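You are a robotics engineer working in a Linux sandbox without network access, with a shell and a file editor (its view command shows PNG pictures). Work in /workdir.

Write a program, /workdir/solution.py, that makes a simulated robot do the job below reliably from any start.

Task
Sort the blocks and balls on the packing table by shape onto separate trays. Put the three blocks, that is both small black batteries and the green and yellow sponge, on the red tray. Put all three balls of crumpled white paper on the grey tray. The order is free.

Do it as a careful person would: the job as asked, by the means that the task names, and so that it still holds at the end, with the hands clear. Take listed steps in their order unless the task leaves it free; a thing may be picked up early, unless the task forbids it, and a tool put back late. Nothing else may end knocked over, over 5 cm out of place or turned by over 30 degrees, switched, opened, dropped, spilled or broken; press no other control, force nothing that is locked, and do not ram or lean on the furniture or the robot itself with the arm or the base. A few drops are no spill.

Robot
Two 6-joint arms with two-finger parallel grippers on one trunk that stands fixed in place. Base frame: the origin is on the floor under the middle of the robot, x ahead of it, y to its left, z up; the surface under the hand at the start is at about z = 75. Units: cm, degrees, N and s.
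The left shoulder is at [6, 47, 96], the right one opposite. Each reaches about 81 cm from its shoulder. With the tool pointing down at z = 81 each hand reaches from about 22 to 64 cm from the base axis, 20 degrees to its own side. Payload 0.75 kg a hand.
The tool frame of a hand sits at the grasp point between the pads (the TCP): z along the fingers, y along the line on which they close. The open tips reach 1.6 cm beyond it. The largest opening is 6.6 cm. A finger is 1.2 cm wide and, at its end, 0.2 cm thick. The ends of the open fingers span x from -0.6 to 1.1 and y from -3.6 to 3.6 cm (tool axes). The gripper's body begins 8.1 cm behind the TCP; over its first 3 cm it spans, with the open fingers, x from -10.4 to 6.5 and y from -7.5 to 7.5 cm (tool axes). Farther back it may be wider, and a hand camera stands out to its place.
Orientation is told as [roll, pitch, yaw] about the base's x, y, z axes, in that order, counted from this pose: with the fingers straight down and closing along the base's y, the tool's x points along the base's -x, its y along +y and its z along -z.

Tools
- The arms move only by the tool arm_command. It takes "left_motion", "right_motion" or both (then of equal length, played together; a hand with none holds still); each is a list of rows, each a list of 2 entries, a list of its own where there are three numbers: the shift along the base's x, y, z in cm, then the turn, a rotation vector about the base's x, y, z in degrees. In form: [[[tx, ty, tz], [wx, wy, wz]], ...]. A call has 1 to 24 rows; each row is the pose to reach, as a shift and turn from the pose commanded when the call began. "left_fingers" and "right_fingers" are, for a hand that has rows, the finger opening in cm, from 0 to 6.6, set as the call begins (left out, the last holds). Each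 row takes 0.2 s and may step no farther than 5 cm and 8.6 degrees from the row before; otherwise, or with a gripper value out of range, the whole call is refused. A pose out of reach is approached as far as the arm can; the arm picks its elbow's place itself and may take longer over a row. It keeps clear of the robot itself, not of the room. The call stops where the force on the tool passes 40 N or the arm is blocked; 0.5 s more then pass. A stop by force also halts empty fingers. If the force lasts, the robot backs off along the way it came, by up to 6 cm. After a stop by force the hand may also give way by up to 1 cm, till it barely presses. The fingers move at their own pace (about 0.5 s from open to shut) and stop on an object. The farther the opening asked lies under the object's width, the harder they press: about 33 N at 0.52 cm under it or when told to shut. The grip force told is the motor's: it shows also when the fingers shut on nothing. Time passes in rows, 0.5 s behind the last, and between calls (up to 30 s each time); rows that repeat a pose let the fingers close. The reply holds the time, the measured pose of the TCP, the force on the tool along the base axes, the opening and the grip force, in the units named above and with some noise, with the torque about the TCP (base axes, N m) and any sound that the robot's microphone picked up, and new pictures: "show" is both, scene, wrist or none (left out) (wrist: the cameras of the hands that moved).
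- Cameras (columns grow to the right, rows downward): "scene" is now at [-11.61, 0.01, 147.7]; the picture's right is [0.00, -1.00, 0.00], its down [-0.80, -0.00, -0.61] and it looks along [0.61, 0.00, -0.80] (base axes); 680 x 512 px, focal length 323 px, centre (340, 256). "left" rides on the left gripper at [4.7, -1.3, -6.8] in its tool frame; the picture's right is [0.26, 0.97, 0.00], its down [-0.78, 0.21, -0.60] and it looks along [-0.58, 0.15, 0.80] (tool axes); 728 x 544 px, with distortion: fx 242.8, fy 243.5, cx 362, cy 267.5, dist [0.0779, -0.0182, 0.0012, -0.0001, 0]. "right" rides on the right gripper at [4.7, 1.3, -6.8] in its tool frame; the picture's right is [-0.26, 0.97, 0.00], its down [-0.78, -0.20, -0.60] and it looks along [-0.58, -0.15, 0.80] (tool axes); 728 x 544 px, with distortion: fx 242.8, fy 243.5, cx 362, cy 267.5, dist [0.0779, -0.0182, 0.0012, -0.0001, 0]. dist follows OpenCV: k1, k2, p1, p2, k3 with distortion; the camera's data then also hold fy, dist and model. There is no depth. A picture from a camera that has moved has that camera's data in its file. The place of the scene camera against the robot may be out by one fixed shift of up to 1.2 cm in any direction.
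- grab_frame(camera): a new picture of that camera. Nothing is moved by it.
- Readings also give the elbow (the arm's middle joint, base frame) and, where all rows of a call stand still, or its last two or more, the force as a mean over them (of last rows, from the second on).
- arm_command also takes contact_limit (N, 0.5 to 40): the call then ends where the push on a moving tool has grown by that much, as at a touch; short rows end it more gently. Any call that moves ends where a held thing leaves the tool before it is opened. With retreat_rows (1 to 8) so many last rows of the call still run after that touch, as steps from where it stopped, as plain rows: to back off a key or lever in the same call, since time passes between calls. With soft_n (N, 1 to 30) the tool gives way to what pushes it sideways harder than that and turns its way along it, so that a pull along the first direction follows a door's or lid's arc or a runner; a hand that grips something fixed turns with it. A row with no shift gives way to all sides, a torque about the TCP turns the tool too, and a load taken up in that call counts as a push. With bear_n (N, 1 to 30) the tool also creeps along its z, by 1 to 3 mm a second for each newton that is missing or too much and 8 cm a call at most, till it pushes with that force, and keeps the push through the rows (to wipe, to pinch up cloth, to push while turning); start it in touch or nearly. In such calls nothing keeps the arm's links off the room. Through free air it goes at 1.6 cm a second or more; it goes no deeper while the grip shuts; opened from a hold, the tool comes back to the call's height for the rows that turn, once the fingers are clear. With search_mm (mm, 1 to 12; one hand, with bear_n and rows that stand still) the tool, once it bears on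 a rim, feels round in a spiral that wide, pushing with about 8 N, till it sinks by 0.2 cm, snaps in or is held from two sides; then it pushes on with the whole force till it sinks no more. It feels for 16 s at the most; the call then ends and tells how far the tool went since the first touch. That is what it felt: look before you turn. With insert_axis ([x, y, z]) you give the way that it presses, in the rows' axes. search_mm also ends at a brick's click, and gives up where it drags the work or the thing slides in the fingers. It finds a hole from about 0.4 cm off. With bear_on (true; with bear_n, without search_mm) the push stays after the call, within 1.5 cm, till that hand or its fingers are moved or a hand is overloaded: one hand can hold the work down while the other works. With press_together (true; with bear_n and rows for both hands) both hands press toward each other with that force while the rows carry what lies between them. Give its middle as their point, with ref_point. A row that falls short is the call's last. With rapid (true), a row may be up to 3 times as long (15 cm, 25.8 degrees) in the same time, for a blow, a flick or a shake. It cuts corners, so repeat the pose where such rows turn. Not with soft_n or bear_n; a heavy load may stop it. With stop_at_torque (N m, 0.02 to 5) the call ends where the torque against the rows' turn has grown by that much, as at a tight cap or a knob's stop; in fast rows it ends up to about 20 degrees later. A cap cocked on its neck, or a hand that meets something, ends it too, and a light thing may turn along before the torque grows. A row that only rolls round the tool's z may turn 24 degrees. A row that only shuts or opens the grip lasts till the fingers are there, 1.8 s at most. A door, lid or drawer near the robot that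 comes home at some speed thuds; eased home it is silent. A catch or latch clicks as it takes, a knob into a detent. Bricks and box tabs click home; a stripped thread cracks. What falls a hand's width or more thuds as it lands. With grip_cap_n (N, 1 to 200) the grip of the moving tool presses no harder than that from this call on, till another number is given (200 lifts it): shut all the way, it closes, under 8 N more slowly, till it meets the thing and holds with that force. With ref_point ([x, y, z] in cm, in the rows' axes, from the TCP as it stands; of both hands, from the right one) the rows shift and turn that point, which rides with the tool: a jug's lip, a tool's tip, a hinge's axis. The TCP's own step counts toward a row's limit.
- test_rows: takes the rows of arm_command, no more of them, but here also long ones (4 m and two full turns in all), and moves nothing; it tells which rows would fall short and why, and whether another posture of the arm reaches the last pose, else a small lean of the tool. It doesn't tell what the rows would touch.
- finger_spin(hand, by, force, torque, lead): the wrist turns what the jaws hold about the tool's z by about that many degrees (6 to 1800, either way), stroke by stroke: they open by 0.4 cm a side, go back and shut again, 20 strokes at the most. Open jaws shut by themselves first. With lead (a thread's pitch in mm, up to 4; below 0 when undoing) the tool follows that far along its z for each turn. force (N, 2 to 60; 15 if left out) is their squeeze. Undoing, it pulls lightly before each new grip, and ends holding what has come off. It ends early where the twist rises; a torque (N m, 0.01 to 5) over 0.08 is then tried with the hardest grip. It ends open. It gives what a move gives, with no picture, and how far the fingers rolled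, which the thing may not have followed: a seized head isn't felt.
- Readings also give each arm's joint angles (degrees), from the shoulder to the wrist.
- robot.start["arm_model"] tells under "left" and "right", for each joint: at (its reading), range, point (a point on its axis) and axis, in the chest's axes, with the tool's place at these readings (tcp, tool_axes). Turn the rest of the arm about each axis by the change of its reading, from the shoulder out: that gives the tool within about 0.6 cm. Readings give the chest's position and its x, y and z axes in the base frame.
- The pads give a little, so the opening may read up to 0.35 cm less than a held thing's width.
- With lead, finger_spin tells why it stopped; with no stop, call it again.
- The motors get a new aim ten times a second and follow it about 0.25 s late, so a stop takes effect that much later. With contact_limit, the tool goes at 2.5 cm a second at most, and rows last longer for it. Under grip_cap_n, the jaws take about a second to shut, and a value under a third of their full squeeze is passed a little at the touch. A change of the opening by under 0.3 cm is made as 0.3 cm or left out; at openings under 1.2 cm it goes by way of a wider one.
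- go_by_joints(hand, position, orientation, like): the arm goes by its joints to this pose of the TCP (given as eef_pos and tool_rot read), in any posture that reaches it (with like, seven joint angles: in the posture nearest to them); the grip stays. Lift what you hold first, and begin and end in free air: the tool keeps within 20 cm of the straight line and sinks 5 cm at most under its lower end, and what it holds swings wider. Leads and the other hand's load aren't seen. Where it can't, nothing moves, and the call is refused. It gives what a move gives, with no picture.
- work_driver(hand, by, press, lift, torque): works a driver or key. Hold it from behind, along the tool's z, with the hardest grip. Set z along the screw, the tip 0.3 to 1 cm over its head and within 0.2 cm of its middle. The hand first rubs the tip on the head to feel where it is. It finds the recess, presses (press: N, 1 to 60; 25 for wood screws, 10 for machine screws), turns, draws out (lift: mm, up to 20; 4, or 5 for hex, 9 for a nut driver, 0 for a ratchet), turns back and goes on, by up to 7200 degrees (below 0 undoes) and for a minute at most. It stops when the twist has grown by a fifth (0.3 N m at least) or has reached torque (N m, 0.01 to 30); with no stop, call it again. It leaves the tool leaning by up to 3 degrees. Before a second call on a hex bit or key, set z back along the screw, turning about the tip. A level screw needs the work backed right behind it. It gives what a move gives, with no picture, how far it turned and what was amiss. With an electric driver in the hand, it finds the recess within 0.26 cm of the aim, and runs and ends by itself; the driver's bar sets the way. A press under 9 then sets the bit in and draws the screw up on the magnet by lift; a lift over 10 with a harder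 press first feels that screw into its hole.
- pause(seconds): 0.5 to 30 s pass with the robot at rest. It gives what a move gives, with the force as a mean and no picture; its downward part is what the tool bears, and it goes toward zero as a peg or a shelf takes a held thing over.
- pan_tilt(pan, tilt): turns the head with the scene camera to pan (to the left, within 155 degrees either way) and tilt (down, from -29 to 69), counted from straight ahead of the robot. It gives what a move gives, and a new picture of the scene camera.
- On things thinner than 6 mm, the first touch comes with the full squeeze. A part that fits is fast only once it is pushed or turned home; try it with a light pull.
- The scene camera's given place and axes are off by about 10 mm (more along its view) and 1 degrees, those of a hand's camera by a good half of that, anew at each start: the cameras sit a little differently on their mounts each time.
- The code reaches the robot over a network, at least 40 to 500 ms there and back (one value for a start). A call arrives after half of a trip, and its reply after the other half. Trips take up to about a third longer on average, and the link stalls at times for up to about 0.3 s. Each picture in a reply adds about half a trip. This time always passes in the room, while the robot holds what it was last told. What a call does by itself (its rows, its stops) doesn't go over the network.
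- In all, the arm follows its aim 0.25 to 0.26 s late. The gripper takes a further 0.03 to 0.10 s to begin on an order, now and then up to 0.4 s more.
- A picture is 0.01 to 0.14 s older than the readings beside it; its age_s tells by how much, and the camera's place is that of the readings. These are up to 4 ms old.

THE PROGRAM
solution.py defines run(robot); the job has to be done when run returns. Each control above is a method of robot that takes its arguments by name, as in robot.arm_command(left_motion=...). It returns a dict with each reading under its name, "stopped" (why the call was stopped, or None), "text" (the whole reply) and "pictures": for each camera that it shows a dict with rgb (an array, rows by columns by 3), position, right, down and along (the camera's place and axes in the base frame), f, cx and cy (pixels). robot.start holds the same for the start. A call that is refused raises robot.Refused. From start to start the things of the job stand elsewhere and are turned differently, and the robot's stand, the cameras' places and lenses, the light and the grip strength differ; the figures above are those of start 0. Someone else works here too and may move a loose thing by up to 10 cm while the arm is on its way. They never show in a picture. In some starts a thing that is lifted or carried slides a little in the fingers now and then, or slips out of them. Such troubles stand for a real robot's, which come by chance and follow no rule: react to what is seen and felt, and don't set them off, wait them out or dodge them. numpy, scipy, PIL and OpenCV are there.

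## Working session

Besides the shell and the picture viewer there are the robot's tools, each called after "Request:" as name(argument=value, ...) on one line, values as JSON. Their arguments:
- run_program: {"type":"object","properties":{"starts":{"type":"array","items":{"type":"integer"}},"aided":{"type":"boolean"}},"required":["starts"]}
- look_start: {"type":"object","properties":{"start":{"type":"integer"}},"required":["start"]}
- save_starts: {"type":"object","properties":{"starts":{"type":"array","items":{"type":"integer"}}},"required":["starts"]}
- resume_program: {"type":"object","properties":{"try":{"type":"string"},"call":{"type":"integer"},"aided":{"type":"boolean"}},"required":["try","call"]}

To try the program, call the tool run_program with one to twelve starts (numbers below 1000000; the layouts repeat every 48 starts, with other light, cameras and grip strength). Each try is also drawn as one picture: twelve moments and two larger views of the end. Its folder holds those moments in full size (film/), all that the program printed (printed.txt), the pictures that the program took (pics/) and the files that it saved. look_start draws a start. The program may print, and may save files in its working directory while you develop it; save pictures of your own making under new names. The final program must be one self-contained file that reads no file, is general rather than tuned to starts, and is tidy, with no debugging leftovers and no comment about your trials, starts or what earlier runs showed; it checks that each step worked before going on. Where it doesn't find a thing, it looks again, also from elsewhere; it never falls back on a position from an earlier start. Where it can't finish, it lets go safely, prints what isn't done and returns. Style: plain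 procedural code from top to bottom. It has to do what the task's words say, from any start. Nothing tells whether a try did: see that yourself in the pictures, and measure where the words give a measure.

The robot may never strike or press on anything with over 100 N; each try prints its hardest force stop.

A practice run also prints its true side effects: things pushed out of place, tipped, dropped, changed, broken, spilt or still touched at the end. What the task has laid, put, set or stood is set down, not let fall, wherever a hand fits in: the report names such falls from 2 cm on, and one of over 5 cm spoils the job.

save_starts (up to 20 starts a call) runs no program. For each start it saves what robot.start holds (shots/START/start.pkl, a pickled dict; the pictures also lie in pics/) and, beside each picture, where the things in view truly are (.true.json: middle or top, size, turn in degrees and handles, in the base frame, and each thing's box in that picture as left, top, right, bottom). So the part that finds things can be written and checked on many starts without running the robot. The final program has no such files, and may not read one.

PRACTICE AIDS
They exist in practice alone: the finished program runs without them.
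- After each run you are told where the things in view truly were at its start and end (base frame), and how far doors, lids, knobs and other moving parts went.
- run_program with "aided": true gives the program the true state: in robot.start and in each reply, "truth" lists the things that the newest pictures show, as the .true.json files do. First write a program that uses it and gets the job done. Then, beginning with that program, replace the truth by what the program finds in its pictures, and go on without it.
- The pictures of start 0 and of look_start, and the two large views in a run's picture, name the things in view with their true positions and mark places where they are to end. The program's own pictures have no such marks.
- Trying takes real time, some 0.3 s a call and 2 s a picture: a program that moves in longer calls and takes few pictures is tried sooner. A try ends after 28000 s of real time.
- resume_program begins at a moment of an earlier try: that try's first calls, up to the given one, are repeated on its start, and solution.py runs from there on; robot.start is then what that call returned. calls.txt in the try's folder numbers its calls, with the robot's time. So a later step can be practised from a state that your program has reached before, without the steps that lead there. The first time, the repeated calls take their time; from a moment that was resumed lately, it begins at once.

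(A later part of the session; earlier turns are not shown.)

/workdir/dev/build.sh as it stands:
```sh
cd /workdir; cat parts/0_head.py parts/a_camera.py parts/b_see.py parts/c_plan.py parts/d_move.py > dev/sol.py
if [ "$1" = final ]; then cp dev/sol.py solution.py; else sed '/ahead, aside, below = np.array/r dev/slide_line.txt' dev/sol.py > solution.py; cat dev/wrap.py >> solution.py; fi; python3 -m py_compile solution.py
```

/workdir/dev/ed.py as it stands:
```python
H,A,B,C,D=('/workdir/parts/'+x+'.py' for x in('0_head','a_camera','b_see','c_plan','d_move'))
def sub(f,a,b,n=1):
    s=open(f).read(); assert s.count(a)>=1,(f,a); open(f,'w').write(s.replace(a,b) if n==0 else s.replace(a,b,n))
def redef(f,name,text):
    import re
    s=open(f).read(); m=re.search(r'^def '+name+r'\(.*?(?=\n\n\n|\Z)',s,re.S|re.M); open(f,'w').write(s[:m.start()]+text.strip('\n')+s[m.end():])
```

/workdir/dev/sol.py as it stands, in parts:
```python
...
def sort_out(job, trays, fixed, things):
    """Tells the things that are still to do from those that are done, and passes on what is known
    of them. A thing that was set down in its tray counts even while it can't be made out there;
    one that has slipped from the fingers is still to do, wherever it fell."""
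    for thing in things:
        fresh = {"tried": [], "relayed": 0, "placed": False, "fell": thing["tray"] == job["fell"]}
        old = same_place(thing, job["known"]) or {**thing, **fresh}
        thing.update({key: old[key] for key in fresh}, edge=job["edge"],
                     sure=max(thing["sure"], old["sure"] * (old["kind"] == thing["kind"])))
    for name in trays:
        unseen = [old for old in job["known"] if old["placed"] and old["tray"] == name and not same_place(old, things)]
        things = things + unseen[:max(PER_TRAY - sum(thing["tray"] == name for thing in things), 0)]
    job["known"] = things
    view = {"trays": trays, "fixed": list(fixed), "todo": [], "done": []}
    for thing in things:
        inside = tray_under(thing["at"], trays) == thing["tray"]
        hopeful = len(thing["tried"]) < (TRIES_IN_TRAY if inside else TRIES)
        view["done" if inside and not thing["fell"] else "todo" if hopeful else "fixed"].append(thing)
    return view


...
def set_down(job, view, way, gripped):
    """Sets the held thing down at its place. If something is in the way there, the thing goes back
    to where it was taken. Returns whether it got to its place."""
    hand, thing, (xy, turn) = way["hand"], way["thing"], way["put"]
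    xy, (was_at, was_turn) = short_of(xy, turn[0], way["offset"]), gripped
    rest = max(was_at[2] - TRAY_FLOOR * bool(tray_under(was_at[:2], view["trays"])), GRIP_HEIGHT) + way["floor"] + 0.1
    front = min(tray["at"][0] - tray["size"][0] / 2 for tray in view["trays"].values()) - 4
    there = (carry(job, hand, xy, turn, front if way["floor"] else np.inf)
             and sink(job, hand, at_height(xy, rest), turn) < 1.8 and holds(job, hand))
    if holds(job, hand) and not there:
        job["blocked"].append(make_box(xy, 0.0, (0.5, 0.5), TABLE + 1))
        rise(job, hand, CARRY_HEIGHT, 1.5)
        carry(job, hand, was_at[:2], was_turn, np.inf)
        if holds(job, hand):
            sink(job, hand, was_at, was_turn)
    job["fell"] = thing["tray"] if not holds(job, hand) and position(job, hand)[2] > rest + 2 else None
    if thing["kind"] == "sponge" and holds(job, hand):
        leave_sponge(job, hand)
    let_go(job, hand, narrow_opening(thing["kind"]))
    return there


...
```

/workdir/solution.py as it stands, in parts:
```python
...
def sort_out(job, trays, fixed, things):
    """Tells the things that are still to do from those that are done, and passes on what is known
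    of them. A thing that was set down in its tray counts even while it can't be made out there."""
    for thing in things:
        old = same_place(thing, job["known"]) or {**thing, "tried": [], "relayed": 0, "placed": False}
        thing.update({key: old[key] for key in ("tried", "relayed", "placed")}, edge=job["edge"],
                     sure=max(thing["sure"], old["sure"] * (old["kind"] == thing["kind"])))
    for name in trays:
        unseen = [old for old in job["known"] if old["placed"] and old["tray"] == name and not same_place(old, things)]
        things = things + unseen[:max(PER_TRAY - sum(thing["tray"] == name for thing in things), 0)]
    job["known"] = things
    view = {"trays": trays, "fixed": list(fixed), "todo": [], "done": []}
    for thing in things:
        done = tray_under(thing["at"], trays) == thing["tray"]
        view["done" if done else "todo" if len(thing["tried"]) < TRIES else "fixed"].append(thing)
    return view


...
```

```bash
cd /workdir && for s in 110 123 132 137; do echo == $s; cat runs/071_start$s/printed.txt | tail -5; cut -c1-220 runs/071_start$s/trace.txt | grep -v "^ *slide" | head -70; done; echo; cat runs/072_start132/printed.txt; tail -5 runs/072_start132/calls.txt; tail -30 runs/072_start132/solution.py
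```

```text
== 110
Done: the blocks are on the red tray, the balls on the grey tray.
  #1 l 11 [-0.5, 40.5, 1.6] {'left_fingers': 6.6} -> [32.96, 51.93, 103.1] [-0.0, -1.0, -1.0] F [-1.0, -0.0, -7.0] w 6.6 0.0  
  #2 r 11 [6.7, -39.8, -4.3] {'right_fingers': 6.6} -> [32.55, -51.77, 103.56] [-0.0, -0.0, 1.0] F [-9.0, 3.0, -3.0] w 6.6 0.1  
  #3 pan_tilt {'pan': 0, 'tilt': 54}
  #4 grab_frame {'camera': 'scene'}
SURVEY ({'red': [59.4, -14.8, 7.1], 'grey': [59.5, 10.1, -3.3]}, 11, 'todo', ['battery[40.12, 4.82]y-76 s4.0 v0.99 c34/4', 'ball[41.41, 29.55]y42 s4.0 v0.98 c17/7', 'ball[28.43, -9.49]y-27 s4.0 v1.00 c17/5', 'battery[29.
  #5 l 13 [3.8, -51.4, -4.2]  -> [36.59, 1.14, 98.9] [-56.0, 10.0, 0.0] F [-14.0, 21.0, -9.0] w 6.6 0.0  
  #6 grab_frame {'camera': 'left'}
FIT_MOUNT [0.18, -0.21, -0.3, -0.04, -0.13, -0.5]
  #7 l 3 [1.2, -2.1, -7.9]  -> [37.87, -1.12, 91.43] [-56.0, 10.0, 0.0] F [-2.0, 2.0, 4.0] w 6.6 0.1  
  #8 grab_frame {'camera': 'left'}
FIT_MOUNT [0.18, -0.21, -0.3, -0.09, -0.17, -0.52]
  #9 l 14 [-4.9, 53.1, 11.6] {'left_fingers': 6.6} -> [33.0, 51.61, 102.46] [-1.0, -1.0, -0.0] F [-3.0, -1.0, -10.0] w 6.6 0.0  
  #10 r 7 [11.1, 24.1, -4.6]  -> [43.72, -28.31, 98.43] [26.0, -1.0, 0.0] F [-13.0, -6.0, -4.0] w 6.6 0.1  
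  #11 grab_frame {'camera': 'right'}
FIT_MOUNT [0.11, -0.12, -1.16, 0.07, 0.25, 0.27]
  #12 r 2 [0.0, 0.4, -7.4]  -> [44.1, -27.61, 91.65] [27.0, 0.0, 0.0] F [2.0, -0.0, 5.0] w 6.6 0.2  
  #13 grab_frame {'camera': 'right'}
FIT_MOUNT [0.12, -0.13, -1.16, 0.11, 0.3, 0.24]
  #14 r 3 [-6.1, -8.0, 3.5]  -> [37.97, -35.46, 94.01] [27.0, 4.0, -0.0] F [12.0, 5.0, -0.0] w 6.6 0.0  
  #15 r 5 [-5.0, -16.5, 9.0] {'right_fingers': 6.6} -> [33.07, -51.97, 102.77] [0.0, -0.0, 0.0] F [4.0, -0.0, -7.0] w 6.6 0.2  
ALIGN_SCENE (True, [-1.02, 0.9])
  #16 grab_frame {'camera': 'scene'}
SURVEY ({'red': [58.4, -14.0, 7.3], 'grey': [58.5, 11.0, -3.4]}, 11, 'todo', ['battery[28.01, -23.05]y53 s4.0 v0.90 c29/4', 'battery[39.1, 5.73]y-73 s4.0 v0.99 c34/4', 'ball[40.43, 30.53]y45 s4.0 v0.99 c18/7', 'long ball
PLAN long ball[26.16, 9.46]y15 s4.0 v0.99 c31/5 left via=None o0 cost 2.0 grip [195.0, 16.0, 0.0] put [53.4, 7.1] [-18.0, 20.0, 0.0]
  #17 l 24 [-3.8, -41.5, -11.7] {'left_fingers': 6.6} -> [29.06, 10.56, 91.29] [-164.0, 18.0, -0.0] F [-12.0, 14.0, -1.0] w 6.6 0.0  
  #18 l 3 [0.2, -0.3, -3.2] {'left_fingers': 6.6} -> [29.44, 9.89, 88.46] [-165.0, 16.0, 0.0] F [4.0, -3.0, 6.0] w 6.6 0.1  
  #19 l 1 [-0.2, 0.5, -0.4]  -> [29.14, 10.32, 87.81] [-165.0, 16.0, -0.0] F [5.0, -7.0, 5.0] w 6.6 0.0  
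  #20 grab_frame {'camera': 'left'}
FIT_MOUNT [0.18, -0.21, -0.29, -0.06, -0.14, -0.54]
SIGHT long ball[26.44, 8.8]y20 s4.0 v0.99 c28/6
  #21 l 4 [-1.4, -1.0, -5.7] {'left_fingers': 6.6} -> [27.91, 9.38, 82.36] [-160.0, 15.0, 0.0] F [4.0, -4.0, 5.0] w 6.6 0.0  
  #22 grab_frame {'camera': 'left'}
FIT_MOUNT [0.19, -0.23, -0.31, 0.07, -0.08, -0.46]
SIGHT long ball[26.24, 9.1]y19 s4.0 v0.99 c26/6
HOME_IN ([26.19, 9.23], [199.0, 16.0, 0.0])
REALIGN_SCENE ([-0.99, 0.67], [-1.01, 0.78], [53.43, 7.02])
  #23 l 1 [-0.4, 0.4, -0.3]  -> [27.38, 9.79, 81.85] [-161.0, 16.0, 0.0] F [4.0, -4.0, 4.0] w 6.6 0.1  
  #24 l 3 [-0.1, -0.2, -1.0]  -> [27.39, 9.73, 81.02] [-161.0, 16.0, 0.0] F [3.0, -4.0, 6.0] w 6.6 0.1  
  #25 l 3 [-0.4, -0.2, -1.0]  -> [27.1, 9.48, 80.0] [-161.0, 16.0, -0.0] F [2.0, -2.0, 5.0] w 6.6 0.0  
  #26 l 3 [-0.3, -0.1, -1.0]  -> [26.76, 9.44, 78.97] [-161.0, 16.0, -0.0] F [3.0, -3.0, 5.0] w 6.6 0.0  
  #27 l 3 [-0.3, -0.1, -1.0]  -> [26.54, 9.35, 78.05] [-161.0, 16.0, 0.0] F [4.0, -4.0, 6.0] w 6.6 0.1  
  #28 l 2 [-0.3, -0.1, -0.9]  -> [26.25, 9.26, 77.16] [-161.0, 16.0, 0.0] F [5.0, -5.0, 6.0] w 6.6 0.0  
SINK -0.03
  #29 l 6 [0.0, 0.0, 0.0] {'grip_cap_n': 10, 'left_fingers': 0.0} -> [26.13, 9.28, 77.02] [-161.0, 16.0, -0.0] F [-4.0, 5.0, 5.0] w 3.76 6.9  
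  #30 l 6 [0.0, 0.0, 9.0]  -> [25.65, 9.81, 84.2] [-162.0, 17.0, -2.0] F [-2.0, 4.0, -8.0] w 3.53 8.2  
  #31 l 2 [0.0, 0.0, 1.8]  -> [25.69, 9.76, 85.9] [-162.0, 17.0, -2.0] F [-2.0, 3.0, -9.0] w 3.53 8.4  
TAKE ([26.13, 9.28, 77.02], [-161.0, 16.0, -0.0])
  #32 l 21 [11.7, -2.7, 0.1]  -> [37.5, 6.86, 87.45] [-18.0, 18.0, 3.0] F [-9.0, 17.0, -0.0] w 3.53 8.7  
  #33 l 9 [15.9, 0.2, -2.2]  -> [53.39, 6.85, 85.02] [-18.0, 20.0, 0.0] F [-21.0, 19.0, -0.0] w 3.53 8.0  
CARRY True
  #34 l 3 [0.0, 0.2, -1.0]  -> [53.58, 6.7, 84.64] [-19.0, 20.0, -0.0] F [6.0, -6.0, 6.0] w 3.53 8.0  
  #35 l 3 [-0.2, 0.3, -1.0]  -> [53.47, 7.04, 83.63] [-18.0, 20.0, 0.0] F [6.0, -5.0, 6.0] w 3.53 8.4  
  #36 l 3 [-0.0, -0.0, -1.0]  -> [53.37, 6.97, 82.61] [-19.0, 20.0, -0.0] F [5.0, -7.0, 6.0] w 3.53 7.5  
  #37 l 3 [0.1, 0.0, -1.0]  -> [53.36, 7.11, 81.64] [-19.0, 20.0, -0.0] F [5.0, -6.0, 5.0] w 3.53 8.1  
  #38 l 3 [0.1, -0.1, -1.0]  -> [53.38, 7.32, 80.3] [-18.0, 20.0, 0.0] F [-5.0, 5.0, 5.0] w 3.53 8.3  
  #39 l 3 [0.0, -0.3, -1.0]  -> [53.49, 7.12, 79.05] [-19.0, 20.0, 0.0] F [4.0, -3.0, 3.0] w 3.53 8.0  
  #40 l 3 [-0.1, -0.1, -1.0]  -> [53.51, 6.94, 78.47] [-19.0, 21.0, 0.0] F [3.0, -1.0, 5.0] w 3.53 7.5  
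  #41 l 2 [-0.1, 0.1, -0.5]  -> [53.28, 6.98, 77.74] [-18.0, 20.0, -0.0] F [-8.0, 7.0, 4.0] w 3.53 7.6  
SINK -0.21
  #42 l 3 [0.0, 0.0, 0.0] {'left_fingers': 6.5} -> [53.27, 6.97, 77.71] [-18.0, 20.0, -0.0] F [-4.0, 3.0, 6.0] w 6.53 0.1  
  #43 l 9 [0.0, 0.0, 8.3]  -> [52.98, 7.28, 82.99] [-18.0, 18.0, 1.0] F [-4.0, 3.0, -9.0] w 6.53 0.1  
  #44 l 4 [0.0, 0.0, 3.0]  -> [53.12, 7.19, 85.99] [-18.0, 17.0, 1.0] F [-3.0, 3.0, -9.0] w 6.53 0.0  
SET_DOWN True
  #45 l 2 [0.0, 0.0, 2.0]  -> [53.15, 7.15, 88.08] [-18.0, 17.0, 1.0] F [-4.0, 4.0, -9.0] w 6.53 0.0  
  #46 l 5 [-15.2, 8.0, 6.9]  -> [38.81, 14.47, 96.97] [-40.0, 7.0, -1.0] F [14.0, -13.0, 0.0] w 6.53 0.2  
  #47 l 10 [-5.8, 37.5, 6.0] {'left_fingers': 6.6} -> [32.52, 52.18, 103.66] [-1.0, -0.0, -1.0] F [0.0, 0.0, -9.0] w 6.53 0.1  
  #48 grab_frame {'camera': 'scene'}
SURVEY ({'red': [58.3, -14.0, 7.4], 'grey': [58.3, 11.1, -3.2]}, 11, 'todo', ['battery[28.02, -23.18]y53 s4.0 v0.92 c29/4', 'ball[27.59, -8.74]y-24 s4.0 v0.98 c17/5', 'battery[39.18, 5.57]y-74 s4.0 v0.99 c35/4', 'ball[40
PLAN battery[28.02, -23.18]y53 s4.0 v0.92 c29/4 right via=None o0 cost 0.0 grip [53.0, 0.0, 0.0] put [48.2, -12.1] [37.0, 0.0, 0.0]
  #49 r 8 [-5.0, 28.8, -11.9] {'right_fingers': 6.6} -> [27.83, -23.93, 92.06] [53.0, 0.0, 0.0] F [-7.0, -8.0, 0.0] w 6.6 0.0  
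== 123
Done: the blocks are on the red tray, the balls on the grey tray.
  #1 l 9 [-3.9, 32.4, 4.9] {'left_fingers': 6.6} -> [33.08, 51.85, 102.6] [0.0, -1.0, -1.0] F [3.0, 1.0, -8.0] w 6.6 0.0  
  #2 r 11 [-0.7, -41.1, -1.7] {'right_fingers': 6.6} -> [32.83, -51.76, 103.44] [0.0, -1.0, 1.0] F [0.0, -1.0, -1.0] w 6.6 0.1  
  #3 pan_tilt {'pan': 0, 'tilt': 54}
  #4 grab_frame {'camera': 'scene'}
SURVEY ({'red': [64.4, -9.1, -0.7], 'grey': [62.5, 12.8, -2.5]}, 10, 'todo', ['ball[31.07, 33.28]y22 s4.0 v1.00 c13/7', 'sponge[38.95, -31.08]y14 s4.0 v1.00 c75/5', 'ball[38.12, -0.06]y-22 s4.0 v0.99 c15/5', 'battery[45.
  #5 l 12 [10.3, -45.4, -3.8]  -> [43.24, 6.98, 99.23] [-47.0, 11.0, 0.0] F [-15.0, 18.0, -7.0] w 6.6 0.0  
  #6 grab_frame {'camera': 'left'}
FIT_MOUNT [0.42, 0.1, 0.8, -0.2, -0.43, 0.17]
  #7 l 3 [1.5, -1.8, -8.2]  -> [44.67, 5.06, 91.02] [-48.0, 5.0, -0.0] F [-21.0, 21.0, -5.0] w 6.6 0.0  
  #8 grab_frame {'camera': 'left'}
FIT_MOUNT [0.42, 0.09, 0.79, -0.16, -0.4, 0.2]
  #9 l 3 [-6.7, 8.0, 4.0]  -> [38.03, 12.63, 93.67] [-47.0, 3.0, -0.0] F [14.0, -15.0, 1.0] w 6.6 0.1  
  #10 l 11 [-5.0, 39.4, 9.3] {'left_fingers': 6.6} -> [33.01, 51.97, 103.69] [-1.0, 1.0, -0.0] F [1.0, 1.0, -8.0] w 6.6 0.1  
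  #11 r 9 [14.4, 32.0, -4.5]  -> [47.19, -20.2, 98.67] [33.0, 1.0, 0.0] F [-18.0, -12.0, -7.0] w 6.6 0.0  
  #12 grab_frame {'camera': 'right'}
FIT_MOUNT [0.44, 0.05, -0.58, -0.47, 0.27, 0.01]
  #13 r 2 [-0.0, 0.3, -7.7]  -> [47.54, -19.89, 91.59] [33.0, 1.0, -0.0] F [4.0, 2.0, 6.0] w 6.6 0.2  
  #14 grab_frame {'camera': 'right'}
FIT_MOUNT [0.46, 0.04, -0.58, -0.4, 0.33, 0.02]
  #15 r 4 [-9.5, -8.0, 3.5]  -> [37.98, -27.73, 93.91] [34.0, 3.0, 0.0] F [13.0, 8.0, 1.0] w 6.6 0.1  
  #16 r 7 [-5.0, -24.3, 9.1] {'right_fingers': 6.6} -> [32.86, -51.82, 103.18] [-0.0, -0.0, 0.0] F [2.0, 0.0, -9.0] w 6.6 0.1  
ALIGN_SCENE (True, [1.37, -0.65])
  #17 grab_frame {'camera': 'scene'}
SURVEY ({'red': [65.7, -9.7, -0.5], 'grey': [63.9, 12.2, -1.8]}, 10, 'todo', ['sponge[40.36, -31.73]y14 s4.0 v1.00 c75/5', 'battery[28.65, -21.37]y76 s4.0 v0.98 c34/3', 'ball[32.44, 32.71]y21 s4.0 v1.00 c13/7', 'long bal
PLAN ball[39.48, -0.78]y-9 s4.0 v0.99 c15/6 left via=None o0 cost 1.7 grip [321.0, 8.0, 0.0] put [57.6, 8.9] [-32.0, 24.0, 0.0]
  #18 l 14 [5.2, -51.9, -12.6] {'left_fingers': 6.6} -> [38.08, 0.69, 91.81] [-38.0, 8.0, 0.0] F [-14.0, 21.0, -4.0] w 6.6 0.0  
  #19 l 3 [0.1, -0.5, -3.4] {'left_fingers': 6.6} -> [38.33, -0.23, 88.88] [-39.0, 9.0, -0.0] F [2.0, -4.0, 6.0] w 6.6 0.1  
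  #20 l 1 [-0.0, 0.5, -0.5]  -> [38.23, 0.36, 87.98] [-39.0, 8.0, 0.0] F [4.0, -8.0, 5.0] w 6.6 0.2  
  #21 grab_frame {'camera': 'left'}
FIT_MOUNT [0.45, 0.1, 0.8, -0.17, -0.26, 0.19]
SIGHT ball[39.42, -1.0]y-50 s4.0 v0.99 c15/4
  #22 l 4 [0.4, -0.8, -5.4] {'left_fingers': 6.6} -> [38.75, -0.4, 82.9] [-35.0, 10.0, -0.0] F [4.0, -3.0, 6.0] w 6.6 0.1  
  #23 grab_frame {'camera': 'left'}
FIT_MOUNT [0.46, 0.09, 0.79, -0.13, -0.19, 0.19]
SIGHT ball[39.11, -1.28]y-48 s4.0 v0.99 c17/4
HOME_IN ([39.01, -1.43], [-35.0, 10.0, 0.0])
REALIGN_SCENE ([0.89, -1.29], [1.13, -0.97], [57.34, 8.55])
  #24 l 1 [-0.4, -0.7, -0.3]  -> [38.11, -0.75, 82.08] [-35.0, 10.0, 0.0] F [-14.0, 21.0, 1.0] w 6.6 0.1  
  #25 l 1 [0.2, -0.3, 0.5]  -> [38.34, -1.04, 82.52] [-35.0, 10.0, 0.0] F [-13.0, 22.0, 0.0] w 6.6 0.1  
  #26 l 3 [0.2, -0.1, -1.0]  -> [38.49, -1.18, 81.55] [-35.0, 10.0, 0.0] F [-13.0, 20.0, 4.0] w 6.6 0.2  
  #27 l 3 [0.2, -0.0, -1.0]  -> [38.71, -1.34, 80.78] [-35.0, 10.0, 0.0] F [-8.0, 11.0, 4.0] w 6.6 0.0  
  #28 l 3 [0.1, 0.1, -1.0]  -> [39.01, -1.4, 80.14] [-36.0, 11.0, -1.0] F [3.0, -4.0, 6.0] w 6.6 0.0  
  #29 l 3 [-0.1, 0.1, -1.0]  -> [38.97, -1.13, 78.84] [-35.0, 10.0, 0.0] F [-9.0, 15.0, 2.0] w 6.6 0.0  
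  #30 l 3 [0.1, -0.3, -1.0]  -> [39.01, -1.24, 77.62] [-35.0, 9.0, 0.0] F [-13.0, 21.0, 3.0] w 6.6 0.0  
  #31 l 2 [0.2, -0.3, -0.4]  -> [39.14, -1.67, 77.26] [-35.0, 10.0, -0.0] F [-5.0, 8.0, 5.0] w 6.6 0.0  
SINK 0.06
  #32 l 6 [0.0, 0.0, 0.0] {'grip_cap_n': 10, 'left_fingers': 0.0} -> [39.17, -1.7, 77.16] [-36.0, 10.0, -0.0] F [-3.0, 4.0, 6.0] w 4.11 7.2  
  #33 l 6 [0.0, 0.0, 8.8]  -> [38.89, -1.33, 83.19] [-35.0, 8.0, 1.0] F [-1.0, 2.0, -8.0] w 3.72 8.3  
  #34 l 2 [0.0, 0.0, 2.8]  -> [38.98, -1.43, 85.99] [-35.0, 8.0, 1.0] F [-0.0, 2.0, -9.0] w 3.72 7.6  
TAKE ([39.17, -1.7, 77.16], [-36.0, 10.0, -0.0])
  #35 l 4 [5.7, 10.0, 0.0]  -> [44.55, 8.05, 87.05] [-32.0, 24.0, -1.0] F [14.0, -15.0, -4.0] w 3.72 8.3  
  #36 l 7 [12.8, 0.5, -1.8]  -> [57.4, 8.66, 86.83] [-32.0, 26.0, -1.0] F [-22.0, 17.0, -1.0] w 3.72 8.1  
CARRY True
FORCED DROP ball
  #37 l 3 [0.0, 0.0, 0.0] {'left_fingers': 6.6} -> [57.5, 8.68, 86.88] [-32.0, 26.0, -0.0] F [-12.0, 10.0, 1.0] w 6.6 0.0  
  #38 l 4 [0.0, 0.0, 0.0] {'left_fingers': 0.0} -> [57.51, 8.63, 86.83] [-32.0, 26.0, -1.0] F [-17.0, 12.0, -0.0] w 0.0 0.0  
  #39 l 3 [0.0, 0.0, 0.0] {'left_fingers': 6.6} -> [57.59, 8.61, 86.87] [-32.0, 26.0, -0.0] F [-14.0, 10.0, 0.0] w 6.6 0.0  
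SET_DOWN False
  #40 l 1 [0.0, 0.0, 1.1]  -> [57.45, 8.72, 87.1] [-32.0, 25.0, -0.0] F [-16.0, 14.0, -3.0] w 6.6 0.0  
  #41 l 6 [-19.5, 8.0, 7.9]  -> [38.7, 16.36, 95.21] [-37.0, 5.0, 0.0] F [14.0, -13.0, -1.0] w 6.6 0.1  
  #42 l 10 [-5.7, 35.6, 7.8] {'left_fingers': 6.6} -> [32.74, 52.07, 103.43] [-0.0, -0.0, -0.0] F [1.0, 0.0, -8.0] w 6.6 0.0  
  #43 grab_frame {'camera': 'scene'}
SURVEY ({'red': [65.5, -10.0, -0.6], 'grey': [63.7, 11.8, -2.0]}, 10, 'todo', ['sponge[40.12, -32.03]y14 s4.0 v1.00 c75/4', 'battery[28.41, -21.73]y76 s4.0 v0.97 c34/3', 'ball[32.22, 32.27]y38 s4.0 v1.00 c13/7', 'long ba
PLAN ball[59.47, 10.12]y11 s4.0 v0.99 c19/10 left via=None o0 cost 2.8 grip [326.0, 26.0, 0.0] put [57.4, 8.5] [-32.0, 24.0, 0.0]
  #44 l 12 [22.5, -39.1, -13.1] {'left_fingers': 6.6} -> [55.11, 13.24, 90.56] [-33.0, 27.0, 0.0] F [-17.0, 11.0, -0.0] w 6.6 0.1  
  #45 l 3 [0.1, -0.3, -3.2] {'left_fingers': 6.6} -> [55.36, 12.66, 87.98] [-34.0, 27.0, -0.0] F [4.0, -2.0, 6.0] w 6.6 0.1  
  #46 l 1 [-0.1, 0.3, -0.7]  -> [55.14, 12.81, 87.23] [-34.0, 26.0, -0.0] F [-4.0, 2.0, 3.0] w 6.6 0.1  
  #47 grab_frame {'camera': 'left'}
SIGHT ball[57.88, 8.93]y12 s4.0 v0.95 c18/7
  #48 l 4 [0.6, -2.5, -4.6] {'left_fingers': 6.6} -> [55.46, 10.9, 82.3] [-33.0, 23.0, 0.0] F [-18.0, 15.0, 2.0] w 6.6 0.1  
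== 132
Done: the blocks are on the red tray, the balls on the grey tray.
  #1 l 10 [-0.2, 39.6, 0.4] {'left_fingers': 6.6} -> [32.73, 51.98, 103.09] [-0.0, -0.0, -1.0] F [-7.0, -0.0, -8.0] w 6.6 0.1  
  #2 r 9 [2.5, -34.0, -5.0] {'right_fingers': 6.6} -> [32.91, -51.9, 103.74] [0.0, 1.0, 1.0] F [-1.0, 1.0, 4.0] w 6.6 0.0  
  #3 pan_tilt {'pan': 0, 'tilt': 54}
  #4 grab_frame {'camera': 'scene'}
SURVEY ({'red': [56.9, -14.8, -0.3], 'grey': [54.7, 6.6, -1.8]}, 10, 'todo', ['sponge[40.91, -43.15]y3 s4.0 v0.99 c78/5', 'ball[28.01, -2.22]y3 s4.0 v0.99 c17/6', 'battery[31.1, -31.78]y79 s4.0 v0.98 c36/4', 'ball[33.55,
  #5 l 13 [3.9, -50.9, -4.2]  -> [36.67, 1.31, 98.91] [-56.0, 10.0, 0.0] F [-12.0, 17.0, -6.0] w 6.6 0.0  
  #6 grab_frame {'camera': 'left'}
FIT_MOUNT [-0.2, -0.14, 1.04, 0.29, 0.21, 0.24]
  #7 l 3 [1.1, -1.6, -7.9]  -> [37.62, -0.27, 91.02] [-56.0, 5.0, 0.0] F [-13.0, 19.0, -1.0] w 6.6 0.1  
  #8 grab_frame {'camera': 'left'}
FIT_MOUNT [-0.2, -0.14, 1.05, 0.27, 0.18, 0.25]
  #9 l 14 [-4.6, 52.3, 12.0] {'left_fingers': 6.6} -> [33.16, 51.44, 102.88] [-0.0, -0.0, -0.0] F [1.0, 0.0, -8.0] w 6.6 0.1  
  #10 r 7 [7.0, 26.3, -4.6]  -> [39.52, -25.91, 98.3] [32.0, -1.0, 0.0] F [-10.0, -9.0, -2.0] w 6.6 0.1  
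  #11 grab_frame {'camera': 'right'}
FIT_MOUNT [0.34, 0.54, 0.85, -0.38, 0.19, -0.01]
  #12 r 2 [0.3, 0.2, -7.3]  -> [40.07, -25.52, 91.75] [33.0, 0.0, -0.0] F [1.0, 0.0, 6.0] w 6.6 0.1  
  #13 grab_frame {'camera': 'right'}
FIT_MOUNT [0.37, 0.54, 0.86, -0.39, 0.33, 0.03]
  #14 r 8 [-7.1, -26.5, 11.3] {'right_fingers': 6.6} -> [33.42, -51.95, 101.78] [0.0, -2.0, 0.0] F [2.0, -0.0, -8.0] w 6.6 0.0  
ALIGN_SCENE (True, [2.89, 1.27])
  #15 grab_frame {'camera': 'scene'}
SURVEY ({'red': [59.8, -13.5, -0.2], 'grey': [57.7, 7.8, -1.6]}, 10, 'todo', ['sponge[43.84, -41.88]y2 s4.0 v0.99 c78/5', 'battery[23.28, 7.04]y8 s4.0 v0.73 c24/4', 'ball[30.92, -0.96]y2 s4.0 v0.98 c15/7', 'battery[33.94
PLAN battery[33.94, -30.48]y80 s4.0 v0.98 c35/4 right via=None o0 cost 0.3 grip [80.0, 4.0, 0.0] put [49.3, -10.3] [-0.0, 4.0, 0.0]
  #16 r 12 [0.4, 20.7, -10.3] {'right_fingers': 6.6} -> [33.06, -31.66, 92.58] [80.0, 5.0, 0.0] F [-9.0, -6.0, 0.0] w 6.6 0.0  
  #17 r 3 [0.7, 0.4, -4.1] {'right_fingers': 6.6} -> [34.35, -30.93, 88.79] [81.0, 5.0, -0.0] F [1.0, -0.0, 6.0] w 6.6 0.0  
  #18 r 1 [-0.6, -0.3, -0.3]  -> [34.03, -31.23, 88.35] [81.0, 4.0, -0.0] F [1.0, -0.0, 4.0] w 6.6 0.1  
  #19 grab_frame {'camera': 'right'}
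FIT_MOUNT [0.35, 0.53, 0.85, -0.33, 0.23, 0.01]
SIGHT battery[34.46, -31.36]y76 s4.0 v0.99 c26/5
  #20 r 5 [0.4, -0.4, -7.4] {'right_fingers': 6.6} -> [33.96, -31.77, 80.98] [76.0, 4.0, 0.0] F [0.0, 2.0, 6.0] w 6.6 0.1  
  #21 grab_frame {'camera': 'right'}
FIT_MOUNT [0.34, 0.53, 0.84, -0.29, 0.17, -0.02]
SIGHT battery[34.31, -31.77]y76 s4.0 v0.99 c25/5
HOME_IN ([34.29, -31.76], [76.0, 4.0, 0.0])
REALIGN_SCENE ([3.24, -0.02], [3.07, 0.63], [49.44, -10.92])
  #22 r 1 [0.4, -0.3, -0.3]  -> [33.99, -32.11, 80.45] [76.0, 3.0, 1.0] F [-8.0, -3.0, 5.0] w 6.6 0.1  
  #23 r 3 [0.3, 0.2, -1.0]  -> [34.64, -31.96, 79.68] [76.0, 5.0, -0.0] F [0.0, 0.0, 7.0] w 6.6 0.0  
  #24 r 3 [-0.4, 0.1, -1.0]  -> [34.46, -31.89, 78.67] [76.0, 4.0, -0.0] F [1.0, -1.0, 6.0] w 6.6 0.1  
  #25 r 3 [-0.2, 0.1, -1.0]  -> [34.27, -31.77, 77.69] [76.0, 4.0, 0.0] F [2.0, -0.0, 6.0] w 6.6 0.1  
  #26 r 1 [0.0, -0.0, -0.5]  -> [34.29, -31.77, 77.21] [76.0, 4.0, -0.0] F [2.0, 2.0, 7.0] w 6.6 0.0  
SINK 0.01
  #27 r 6 [0.0, 0.0, 0.0] {'grip_cap_n': 20, 'right_fingers': 0.0} -> [34.29, -31.73, 77.11] [76.0, 4.0, -0.0] F [-1.0, -0.0, 4.0] w 3.94 18.2  
  #28 r 6 [0.0, 0.0, 8.9]  -> [33.66, -32.14, 84.74] [76.0, 3.0, 2.0] F [-1.0, 0.0, -11.0] w 3.94 18.4  
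  #29 r 1 [0.0, 0.0, 1.3]  -> [33.68, -32.15, 85.98] [76.0, 3.0, 2.0] F [1.0, -0.0, -11.0] w 3.94 18.4  
TAKE ([34.29, -31.73, 77.11], [76.0, 4.0, -0.0])
  #30 r 11 [5.1, 21.2, 0.0]  -> [39.17, -11.02, 86.62] [0.0, 5.0, -3.0] F [-10.0, -14.0, -1.0] w 3.94 18.0  
  #31 r 6 [10.3, 0.1, -1.3]  -> [49.31, -10.74, 84.93] [-1.0, 4.0, -0.0] F [-18.0, -16.0, -2.0] w 3.94 17.8  
CARRY True
FORCED DROP battery
  #32 r 3 [0.0, 0.0, 0.0] {'right_fingers': 6.6} -> [49.41, -10.64, 85.03] [-0.0, 4.0, 0.0] F [-18.0, -14.0, -1.0] w 6.54 0.0  
  #33 r 4 [0.0, 0.0, 0.0] {'right_fingers': 0.0} -> [49.47, -10.68, 85.0] [-1.0, 4.0, -0.0] F [-18.0, -15.0, 0.0] w 0.0 18.1  
  #34 r 3 [0.0, 0.0, 0.0] {'right_fingers': 5.5} -> [49.53, -10.67, 84.87] [-0.0, 4.0, -0.0] F [-2.0, -2.0, 2.0] w 5.46 0.0  
  #35 r 2 [0.0, 0.0, 1.1]  -> [49.19, -10.96, 84.86] [-1.0, 3.0, -1.0] F [-7.0, -6.0, -5.0] w 5.46 0.1  
  #36 r 2 [0.0, 0.0, 1.1]  -> [49.19, -10.95, 85.61] [-1.0, 3.0, -1.0] F [-5.0, -4.0, -6.0] w 5.46 0.0  
SET_DOWN False
  #37 r 2 [0.0, 0.0, 2.4]  -> [49.25, -10.9, 87.5] [-1.0, 2.0, -1.0] F [1.0, -0.0, -8.0] w 5.46 0.1  
  #38 r 6 [-11.2, -8.0, 7.5]  -> [38.27, -18.27, 96.66] [40.0, 5.0, 2.0] F [12.0, 11.0, 2.0] w 5.46 0.0  
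  #39 r 9 [-5.3, -33.7, 6.3] {'right_fingers': 6.6} -> [33.01, -51.79, 103.58] [1.0, 0.0, 0.0] F [2.0, 0.0, -8.0] w 6.54 0.1  
  #40 grab_frame {'camera': 'scene'}
SURVEY ({'red': [60.0, -14.1, -0.1], 'grey': [57.8, 7.1, -1.8]}, 10, 'todo', ['sponge[44.02, -42.53]y1 s4.0 v0.99 c78/5', 'battery[23.52, 6.42]y10 s4.0 v0.75 c25/4', 'ball[31.09, -1.66]y5 s4.0 v0.98 c14/7', 'long ball[36
PLAN ball[36.51, 32.87]y35 s4.0 v0.99 c16/8 left via=None o0 cost 1.5 grip [365.0, 6.0, 0.0] put [52.1, 3.1] [-47.0, 22.0, 0.0]
  #41 l 6 [2.1, -18.9, -12.0] {'left_fingers': 6.6} -> [35.38, 33.27, 91.99] [6.0, 6.0, 0.0] F [-4.0, 3.0, 3.0] w 6.6 0.0  
  #42 l 3 [-0.1, -0.5, -3.6] {'left_fingers': 6.6} -> [35.52, 32.49, 88.45] [5.0, 7.0, 0.0] F [2.0, -0.0, 6.0] w 6.6 0.0  
  #43 grab_frame {'camera': 'left'}
FIT_MOUNT [-0.2, -0.14, 1.05, 0.22, 0.19, 0.24]
SIGHT ball[35.92, 33.6]y27 s4.0 v0.99 c16/5
  #44 l 5 [-0.2, 1.0, -5.9] {'left_fingers': 6.6} -> [35.22, 33.24, 82.31] [11.0, 6.0, 0.0] F [1.0, -1.0, 7.0] w 6.6 0.1  
  #45 grab_frame {'camera': 'left'}
FIT_MOUNT [-0.2, -0.14, 1.04, 0.21, 0.18, 0.24]
SIGHT ball[36.24, 33.62]y5 s4.0 v0.99 c17/5
== 137
Done: the blocks are on the red tray, the balls on the grey tray.
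  #1 l 12 [-1.5, 44.1, -0.8] {'left_fingers': 6.6} -> [33.02, 51.86, 103.57] [-0.0, -0.0, -1.0] F [10.0, 1.0, 7.0] w 6.59 0.0  
  #2 r 10 [1.4, -36.0, -0.8] {'right_fingers': 6.6} -> [32.63, -51.84, 103.14] [-0.0, -1.0, 1.0] F [-8.0, 1.0, -3.0] w 6.59 0.1  
  #3 pan_tilt {'pan': 0, 'tilt': 54}
  #4 grab_frame {'camera': 'scene'}
SURVEY ({'red': [59.7, -15.5, 1.1], 'grey': [57.8, 6.5, -0.6]}, 10, 'todo', ['sponge[35.75, -41.95]y85 s4.0 v1.00 c79/5', 'battery[22.88, 0.72]y76 s4.0 v0.74 c27/3', 'ball[26.59, -13.18]y-4 s4.0 v0.98 c19/4', 'battery[36
  #5 l 13 [4.9, -50.3, -4.5]  -> [37.87, 2.11, 98.76] [-54.0, 10.0, 0.0] F [-15.0, 20.0, -8.0] w 6.59 0.0  
  #6 grab_frame {'camera': 'left'}
FIT_MOUNT [-0.21, -0.09, 0.57, -0.07, 0.08, -0.23]
  #7 l 3 [1.1, -1.9, -7.9]  -> [39.07, 0.04, 91.43] [-55.0, 11.0, -0.0] F [3.0, -4.0, 5.0] w 6.59 0.1  
  #8 grab_frame {'camera': 'left'}
FIT_MOUNT [-0.22, -0.09, 0.58, -0.06, -0.03, -0.26]
  #9 l 14 [-6.1, 52.0, 11.6] {'left_fingers': 6.6} -> [32.76, 51.58, 102.41] [-0.0, -1.0, -0.0] F [-1.0, 0.0, -9.0] w 6.59 0.1  
  #10 r 7 [10.1, 25.2, -4.2]  -> [42.82, -27.09, 98.92] [28.0, 0.0, 0.0] F [-12.0, -8.0, -5.0] w 6.59 0.0  
  #11 grab_frame {'camera': 'right'}
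FIT_MOUNT [-0.38, -0.25, -0.79, 0.1, 0.29, -0.16]
  #12 r 2 [-0.1, 0.2, -7.9]  -> [42.99, -26.78, 91.69] [29.0, 0.0, 0.0] F [2.0, 2.0, 6.0] w 6.59 0.2  
  #13 grab_frame {'camera': 'right'}
FIT_MOUNT [-0.39, -0.28, -0.78, 0.3, 0.25, -0.24]
  #14 r 3 [-5.0, -8.0, 3.4]  -> [37.85, -34.59, 94.16] [29.0, 4.0, -0.0] F [11.0, 5.0, 1.0] w 6.59 0.0  
  #15 r 6 [-4.9, -17.4, 8.8] {'right_fingers': 6.6} -> [33.03, -52.0, 102.83] [0.0, 0.0, 0.0] F [1.0, 0.0, -9.0] w 6.59 0.0  
ALIGN_SCENE (True, [-0.42, 2.52])
  #16 grab_frame {'camera': 'scene'}
SURVEY ({'red': [59.3, -13.0, 0.9], 'grey': [57.4, 9.1, 0.0]}, 10, 'todo', ['sponge[35.35, -39.43]y86 s4.0 v1.00 c79/5', 'battery[22.44, 3.22]y78 s4.0 v0.66 c24/3', 'ball[26.16, -10.64]y-4 s4.0 v0.98 c18/4', 'long ball[3
PLAN long ball[33.88, 14.91]y88 s4.0 v1.00 c36/5 left via=None o0 cost 2.1 grip [-92.0, 18.0, 0.0] put [52.6, 4.9] [-15.0, 22.0, 0.0]
  #17 l 14 [1.2, -33.4, -11.7] {'left_fingers': 6.6} -> [33.85, 19.02, 90.92] [-92.0, 19.0, -0.0] F [-10.0, 9.0, 0.0] w 6.59 0.1  
  #18 l 3 [0.2, -0.5, -3.0] {'left_fingers': 6.6} -> [34.4, 18.01, 88.49] [-93.0, 19.0, 0.0] F [2.0, 1.0, 6.0] w 6.59 0.0  
  #19 l 1 [-0.5, 0.5, -0.6]  -> [33.86, 18.52, 87.68] [-92.0, 18.0, -0.0] F [6.0, -2.0, 4.0] w 6.59 0.2  
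  #20 grab_frame {'camera': 'left'}
FIT_MOUNT [-0.22, -0.09, 0.58, -0.05, 0.0, -0.25]
SIGHT long ball[34.59, 14.61]y84 s4.0 v0.99 c25/6
  #21 l 5 [0.9, -2.2, -5.6] {'left_fingers': 6.6} -> [34.28, 16.71, 82.03] [-96.0, 18.0, -1.0] F [-10.0, 9.0, 5.0] w 6.59 0.1  
  #22 l 1 [0.6, -0.4, 0.1]  -> [34.85, 16.26, 82.08] [-96.0, 18.0, -0.0] F [-10.0, 9.0, 5.0] w 6.59 0.0  
  #23 grab_frame {'camera': 'left'}
FIT_MOUNT [-0.22, -0.09, 0.57, -0.06, 0.01, -0.24]
SIGHT long ball[34.72, 14.06]y85 s4.0 v0.98 c24/7
HOME_IN ([34.79, 14.05], [265.0, 18.0, 0.0])
REALIGN_SCENE ([0.5, 1.66], [0.04, 2.09], [53.04, 4.46])
  #24 l 1 [0.2, -0.6, -0.3]  -> [35.0, 15.64, 81.81] [-96.0, 18.0, 0.0] F [-10.0, 10.0, 4.0] w 6.59 0.1  
  #25 l 3 [-0.1, -0.3, -1.0]  -> [35.14, 15.07, 80.98] [-95.0, 18.0, 1.0] F [0.0, 1.0, 6.0] w 6.59 0.1  
  #26 l 3 [-0.3, -0.0, -1.0]  -> [34.72, 15.1, 79.84] [-95.0, 18.0, -0.0] F [-8.0, 7.0, 4.0] w 6.59 0.0  
  #27 l 3 [0.1, -0.4, -1.0]  -> [34.76, 14.81, 78.75] [-96.0, 18.0, -0.0] F [-5.0, 6.0, 5.0] w 6.59 0.0  
  #28 l 3 [0.1, -0.5, -1.0]  -> [34.84, 14.37, 77.81] [-95.0, 18.0, 0.0] F [-6.0, 6.0, 6.0] w 6.59 0.2  
  #29 l 2 [-0.0, -0.2, -0.6]  -> [34.83, 14.21, 77.18] [-96.0, 18.0, -0.0] F [-9.0, 9.0, 6.0] w 6.59 0.1  
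SINK -0.01
  #30 l 6 [0.0, 0.0, 0.0] {'grip_cap_n': 10, 'left_fingers': 0.0} -> [34.8, 13.95, 77.13] [-96.0, 18.0, -0.0] F [-9.0, 7.0, 3.0] w 3.76 7.6  
  #31 l 6 [0.0, 0.0, 8.9]  -> [34.55, 14.21, 84.34] [-96.0, 17.0, -2.0] F [-3.0, 1.0, -10.0] w 3.72 7.7  
  #32 l 2 [0.0, 0.0, 1.7]  -> [34.63, 14.17, 85.96] [-96.0, 17.0, -2.0] F [-3.0, 1.0, -10.0] w 3.72 7.8  
TAKE ([34.8, 13.95, 77.13], [-96.0, 18.0, -0.0])
  #33 l 12 [3.7, -9.7, 0.0]  -> [38.69, 4.37, 87.41] [-15.0, 23.0, 3.0] F [-8.0, 16.0, -0.0] w 3.72 8.3  
  #34 l 8 [14.4, 0.1, -2.1]  -> [52.77, 4.22, 85.06] [-15.0, 22.0, 0.0] F [-21.0, 21.0, -1.0] w 3.72 8.4  
CARRY True
  #35 l 3 [0.3, 0.2, -1.0]  -> [53.24, 4.21, 84.59] [-15.0, 22.0, -0.0] F [3.0, -4.0, 5.0] w 3.72 8.1  
  #36 l 3 [-0.2, 0.3, -1.0]  -> [53.12, 4.41, 83.45] [-15.0, 22.0, -0.0] F [-2.0, 2.0, 4.0] w 3.72 7.7  
  #37 l 3 [-0.1, 0.1, -1.0]  -> [52.96, 4.57, 82.62] [-15.0, 22.0, 0.0] F [4.0, -6.0, 5.0] w 3.72 8.1  
  #38 l 3 [0.1, -0.1, -1.0]  -> [53.05, 4.44, 81.5] [-15.0, 22.0, -0.0] F [3.0, -4.0, 5.0] w 3.72 8.2  
  #39 l 3 [-0.0, 0.0, -1.0]  -> [53.02, 4.5, 80.55] [-15.0, 22.0, -0.0] F [5.0, -5.0, 5.0] w 3.72 8.0  
  #40 l 3 [0.0, -0.0, -1.0]  -> [53.01, 4.52, 79.48] [-15.0, 22.0, 0.0] F [2.0, -2.0, 5.0] w 3.72 8.2  
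  #41 l 3 [0.0, -0.1, -1.0]  -> [52.86, 4.66, 78.15] [-15.0, 21.0, 0.0] F [-12.0, 12.0, 5.0] w 3.72 7.9  
SINK 0.2
  #42 l 3 [0.0, 0.0, 0.0] {'left_fingers': 6.5} -> [52.89, 4.67, 77.95] [-15.0, 21.0, 0.0] F [-14.0, 14.0, 5.0] w 6.52 0.0  
  #43 l 9 [0.0, 0.0, 8.0]  -> [52.68, 4.89, 83.24] [-15.0, 19.0, 2.0] F [-3.0, 3.0, -9.0] w 6.52 0.0  
  #44 l 3 [0.0, 0.0, 2.8]  -> [52.85, 4.79, 85.9] [-15.0, 19.0, 2.0] F [-3.0, 3.0, -9.0] w 6.52 0.1  
SET_DOWN True
  #45 l 2 [0.0, 0.0, 2.1]  -> [52.95, 4.68, 87.95] [-15.0, 19.0, 2.0] F [-3.0, 2.0, -9.0] w 6.52 0.0  
  #46 l 5 [-15.0, 8.0, 7.0]  -> [38.53, 12.32, 97.11] [-41.0, 6.0, -1.0] F [13.0, -14.0, 1.0] w 6.52 0.1  
  #47 l 11 [-5.5, 39.7, 5.9] {'left_fingers': 6.6} -> [32.67, 51.76, 103.75] [-1.0, -0.0, -1.0] F [0.0, -0.0, -10.0] w 6.52 0.2  
  #48 grab_frame {'camera': 'scene'}
SURVEY ({'red': [59.7, -13.5, 1.1], 'grey': [57.8, 8.6, -0.4]}, 10, 'todo', ['sponge[35.76, -39.87]y86 s4.0 v1.00 c79/5', 'battery[22.94, 2.81]y75 s4.0 v0.75 c28/3', 'ball[26.59, -11.04]y-1 s4.0 v0.99 c19/4', 'battery[36
PLAN battery[36.41, -11.55]y-43 s4.0 v0.99 c35/3 right via=None o0 cost 0.4 grip [137.0, 4.0, 0.0] put [49.1, -10.5] [1.0, 4.0, 0.0]
  #49 r 20 [4.0, 39.9, -11.9] {'right_fingers': 6.6} -> [37.01, -12.39, 91.51] [136.0, 5.0, 1.0] F [-11.0, -11.0, -2.0] w 6.59 0.1  

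35 65.3 s arm_command
36 66.3 s arm_command
37 67.3 s arm_command
38 69.1 s arm_command
39 70.8 s pause
def run(robot):
    robot.pause(seconds=1)
```

```bash
cd /workdir && python3 - <<'E'
import sys; sys.path.insert(0,'dev')
from ed import *
sub(D,'''    of them. A thing that was set down in its tray counts even while it can't be made out there;
    one that has slipped from the fingers is still to do, wherever it fell."""''','''    of them. A thing that was set down in its tray counts even while it can't be made out there.
    A block that fell into its tray is set down anew; a ball hardly shows on the grey, so it is left there."""''')
sub(D,'"fell": thing["tray"] == job["fell"]}','"fell": thing["tray"] == job["fell"] == "red"}')
sub(D,'''rest + 2 else None
''','''rest + 2 else None
    if job["fell"]:
        print(f"A {thing['kind']} slipped from the fingers and fell.")
''')
E
sh dev/build.sh final; awk 'length>120' solution.py; python3 -m pyflakes solution.py 2>/dev/null; diff old10/solution.py solution.py; wc -l solution.py
```

```text
46a47
> DIP, PAD_MIDDLE = 0.3, 0.25
53c54
< TRIES = 8
---
> TRIES, TRIES_IN_TRAY = 8, 2
476,477c477,479
<     """The name of the tray that a place lies in, or None."""
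<     return next((name for name, tray in trays.items() if box_distance(xy, tray) < -1.5), None)
---
>     """The name of the tray that a place lies in, or None. The far walls are not seen as exactly as the others."""
>     places = xy - np.array([(0, 0), (1, 0)])
>     return next((name for name, tray in trays.items() if box_distance(places, tray).min() < -1.5), None)
677c679,680
<     boxes = view["fixed"] + view["done"] + [other for other in view["todo"] if tray_under(other["at"], view["trays"])]
---
>     boxes = view["fixed"] + view["done"]
>     boxes += [other for other in view["todo"] if other is not thing and tray_under(other["at"], view["trays"])]
977c980,981
<     of them. A thing that was set down in its tray counts even while it can't be made out there."""
---
>     of them. A thing that was set down in its tray counts even while it can't be made out there.
>     A block that fell into its tray is set down anew; a ball hardly shows on the grey, so it is left there."""
979,980c983,985
<         old = same_place(thing, job["known"]) or {**thing, "tried": [], "relayed": 0, "placed": False}
<         thing.update({key: old[key] for key in ("tried", "relayed", "placed")}, edge=job["edge"],
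---
>         fresh = {"tried": [], "relayed": 0, "placed": False, "fell": thing["tray"] == job["fell"] == "red"}
>         old = same_place(thing, job["known"]) or {**thing, **fresh}
>         thing.update({key: old[key] for key in fresh}, edge=job["edge"],
988,989c993,995
<         done = tray_under(thing["at"], trays) == thing["tray"]
<         view["done" if done else "todo" if len(thing["tried"]) < TRIES else "fixed"].append(thing)
---
>         inside = tray_under(thing["at"], trays) == thing["tray"]
>         hopeful = len(thing["tried"]) < (TRIES_IN_TRAY if inside else TRIES)
>         view["done" if inside and not thing["fell"] else "todo" if hopeful else "fixed"].append(thing)
1084,1085c1090,1093
<     """Lowers the open fingers round a thing. Returns the thing if they got down."""
<     tcp, slant = grip_point(thing["at"], turn, 0), -tool_axes(turn)[:, 2]
---
>     """Lowers the open fingers round a thing till their tips are just over the table, as a ball pops out
>     unless it lies well on the pads. Returns the thing if they got down."""
>     tcp = backed_off(grip_point(thing["at"], turn, -PAD_MIDDLE * (thing["kind"] == "ball")), turn, -DIP)
>     slant = -tool_axes(turn)[:, 2]
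1201a1210,1212
>     job["fell"] = thing["tray"] if not holds(job, hand) and position(job, hand)[2] > rest + 2 else None
>     if job["fell"]:
>         print(f"A {thing['kind']} slipped from the fingers and fell.")
1213c1224
<         thing.update(at=way["put"][0], yaw=way["put"][1][0], tried=[], sure=4.0,
---
>         thing.update(at=way["put"][0], yaw=way["put"][1][0], tried=[], sure=4.0, fell=False,
1225c1236,1237
<     return [f"the {name} tray lacks {count} of its {PER_TRAY} things" for name, count in counts.items() if count > 0]
---
>     return [f"{count} of {PER_TRAY} things not set down on the {name} tray"
>             for name, count in counts.items() if count > 0]
1251c1263
<            "shifts": [], "mount": dict.fromkeys(HANDS, np.zeros(6)), "known": [], "blocked": [],
---
>            "shifts": [], "mount": dict.fromkeys(HANDS, np.zeros(6)), "known": [], "blocked": [], "fell": None,
1277 solution.py
```

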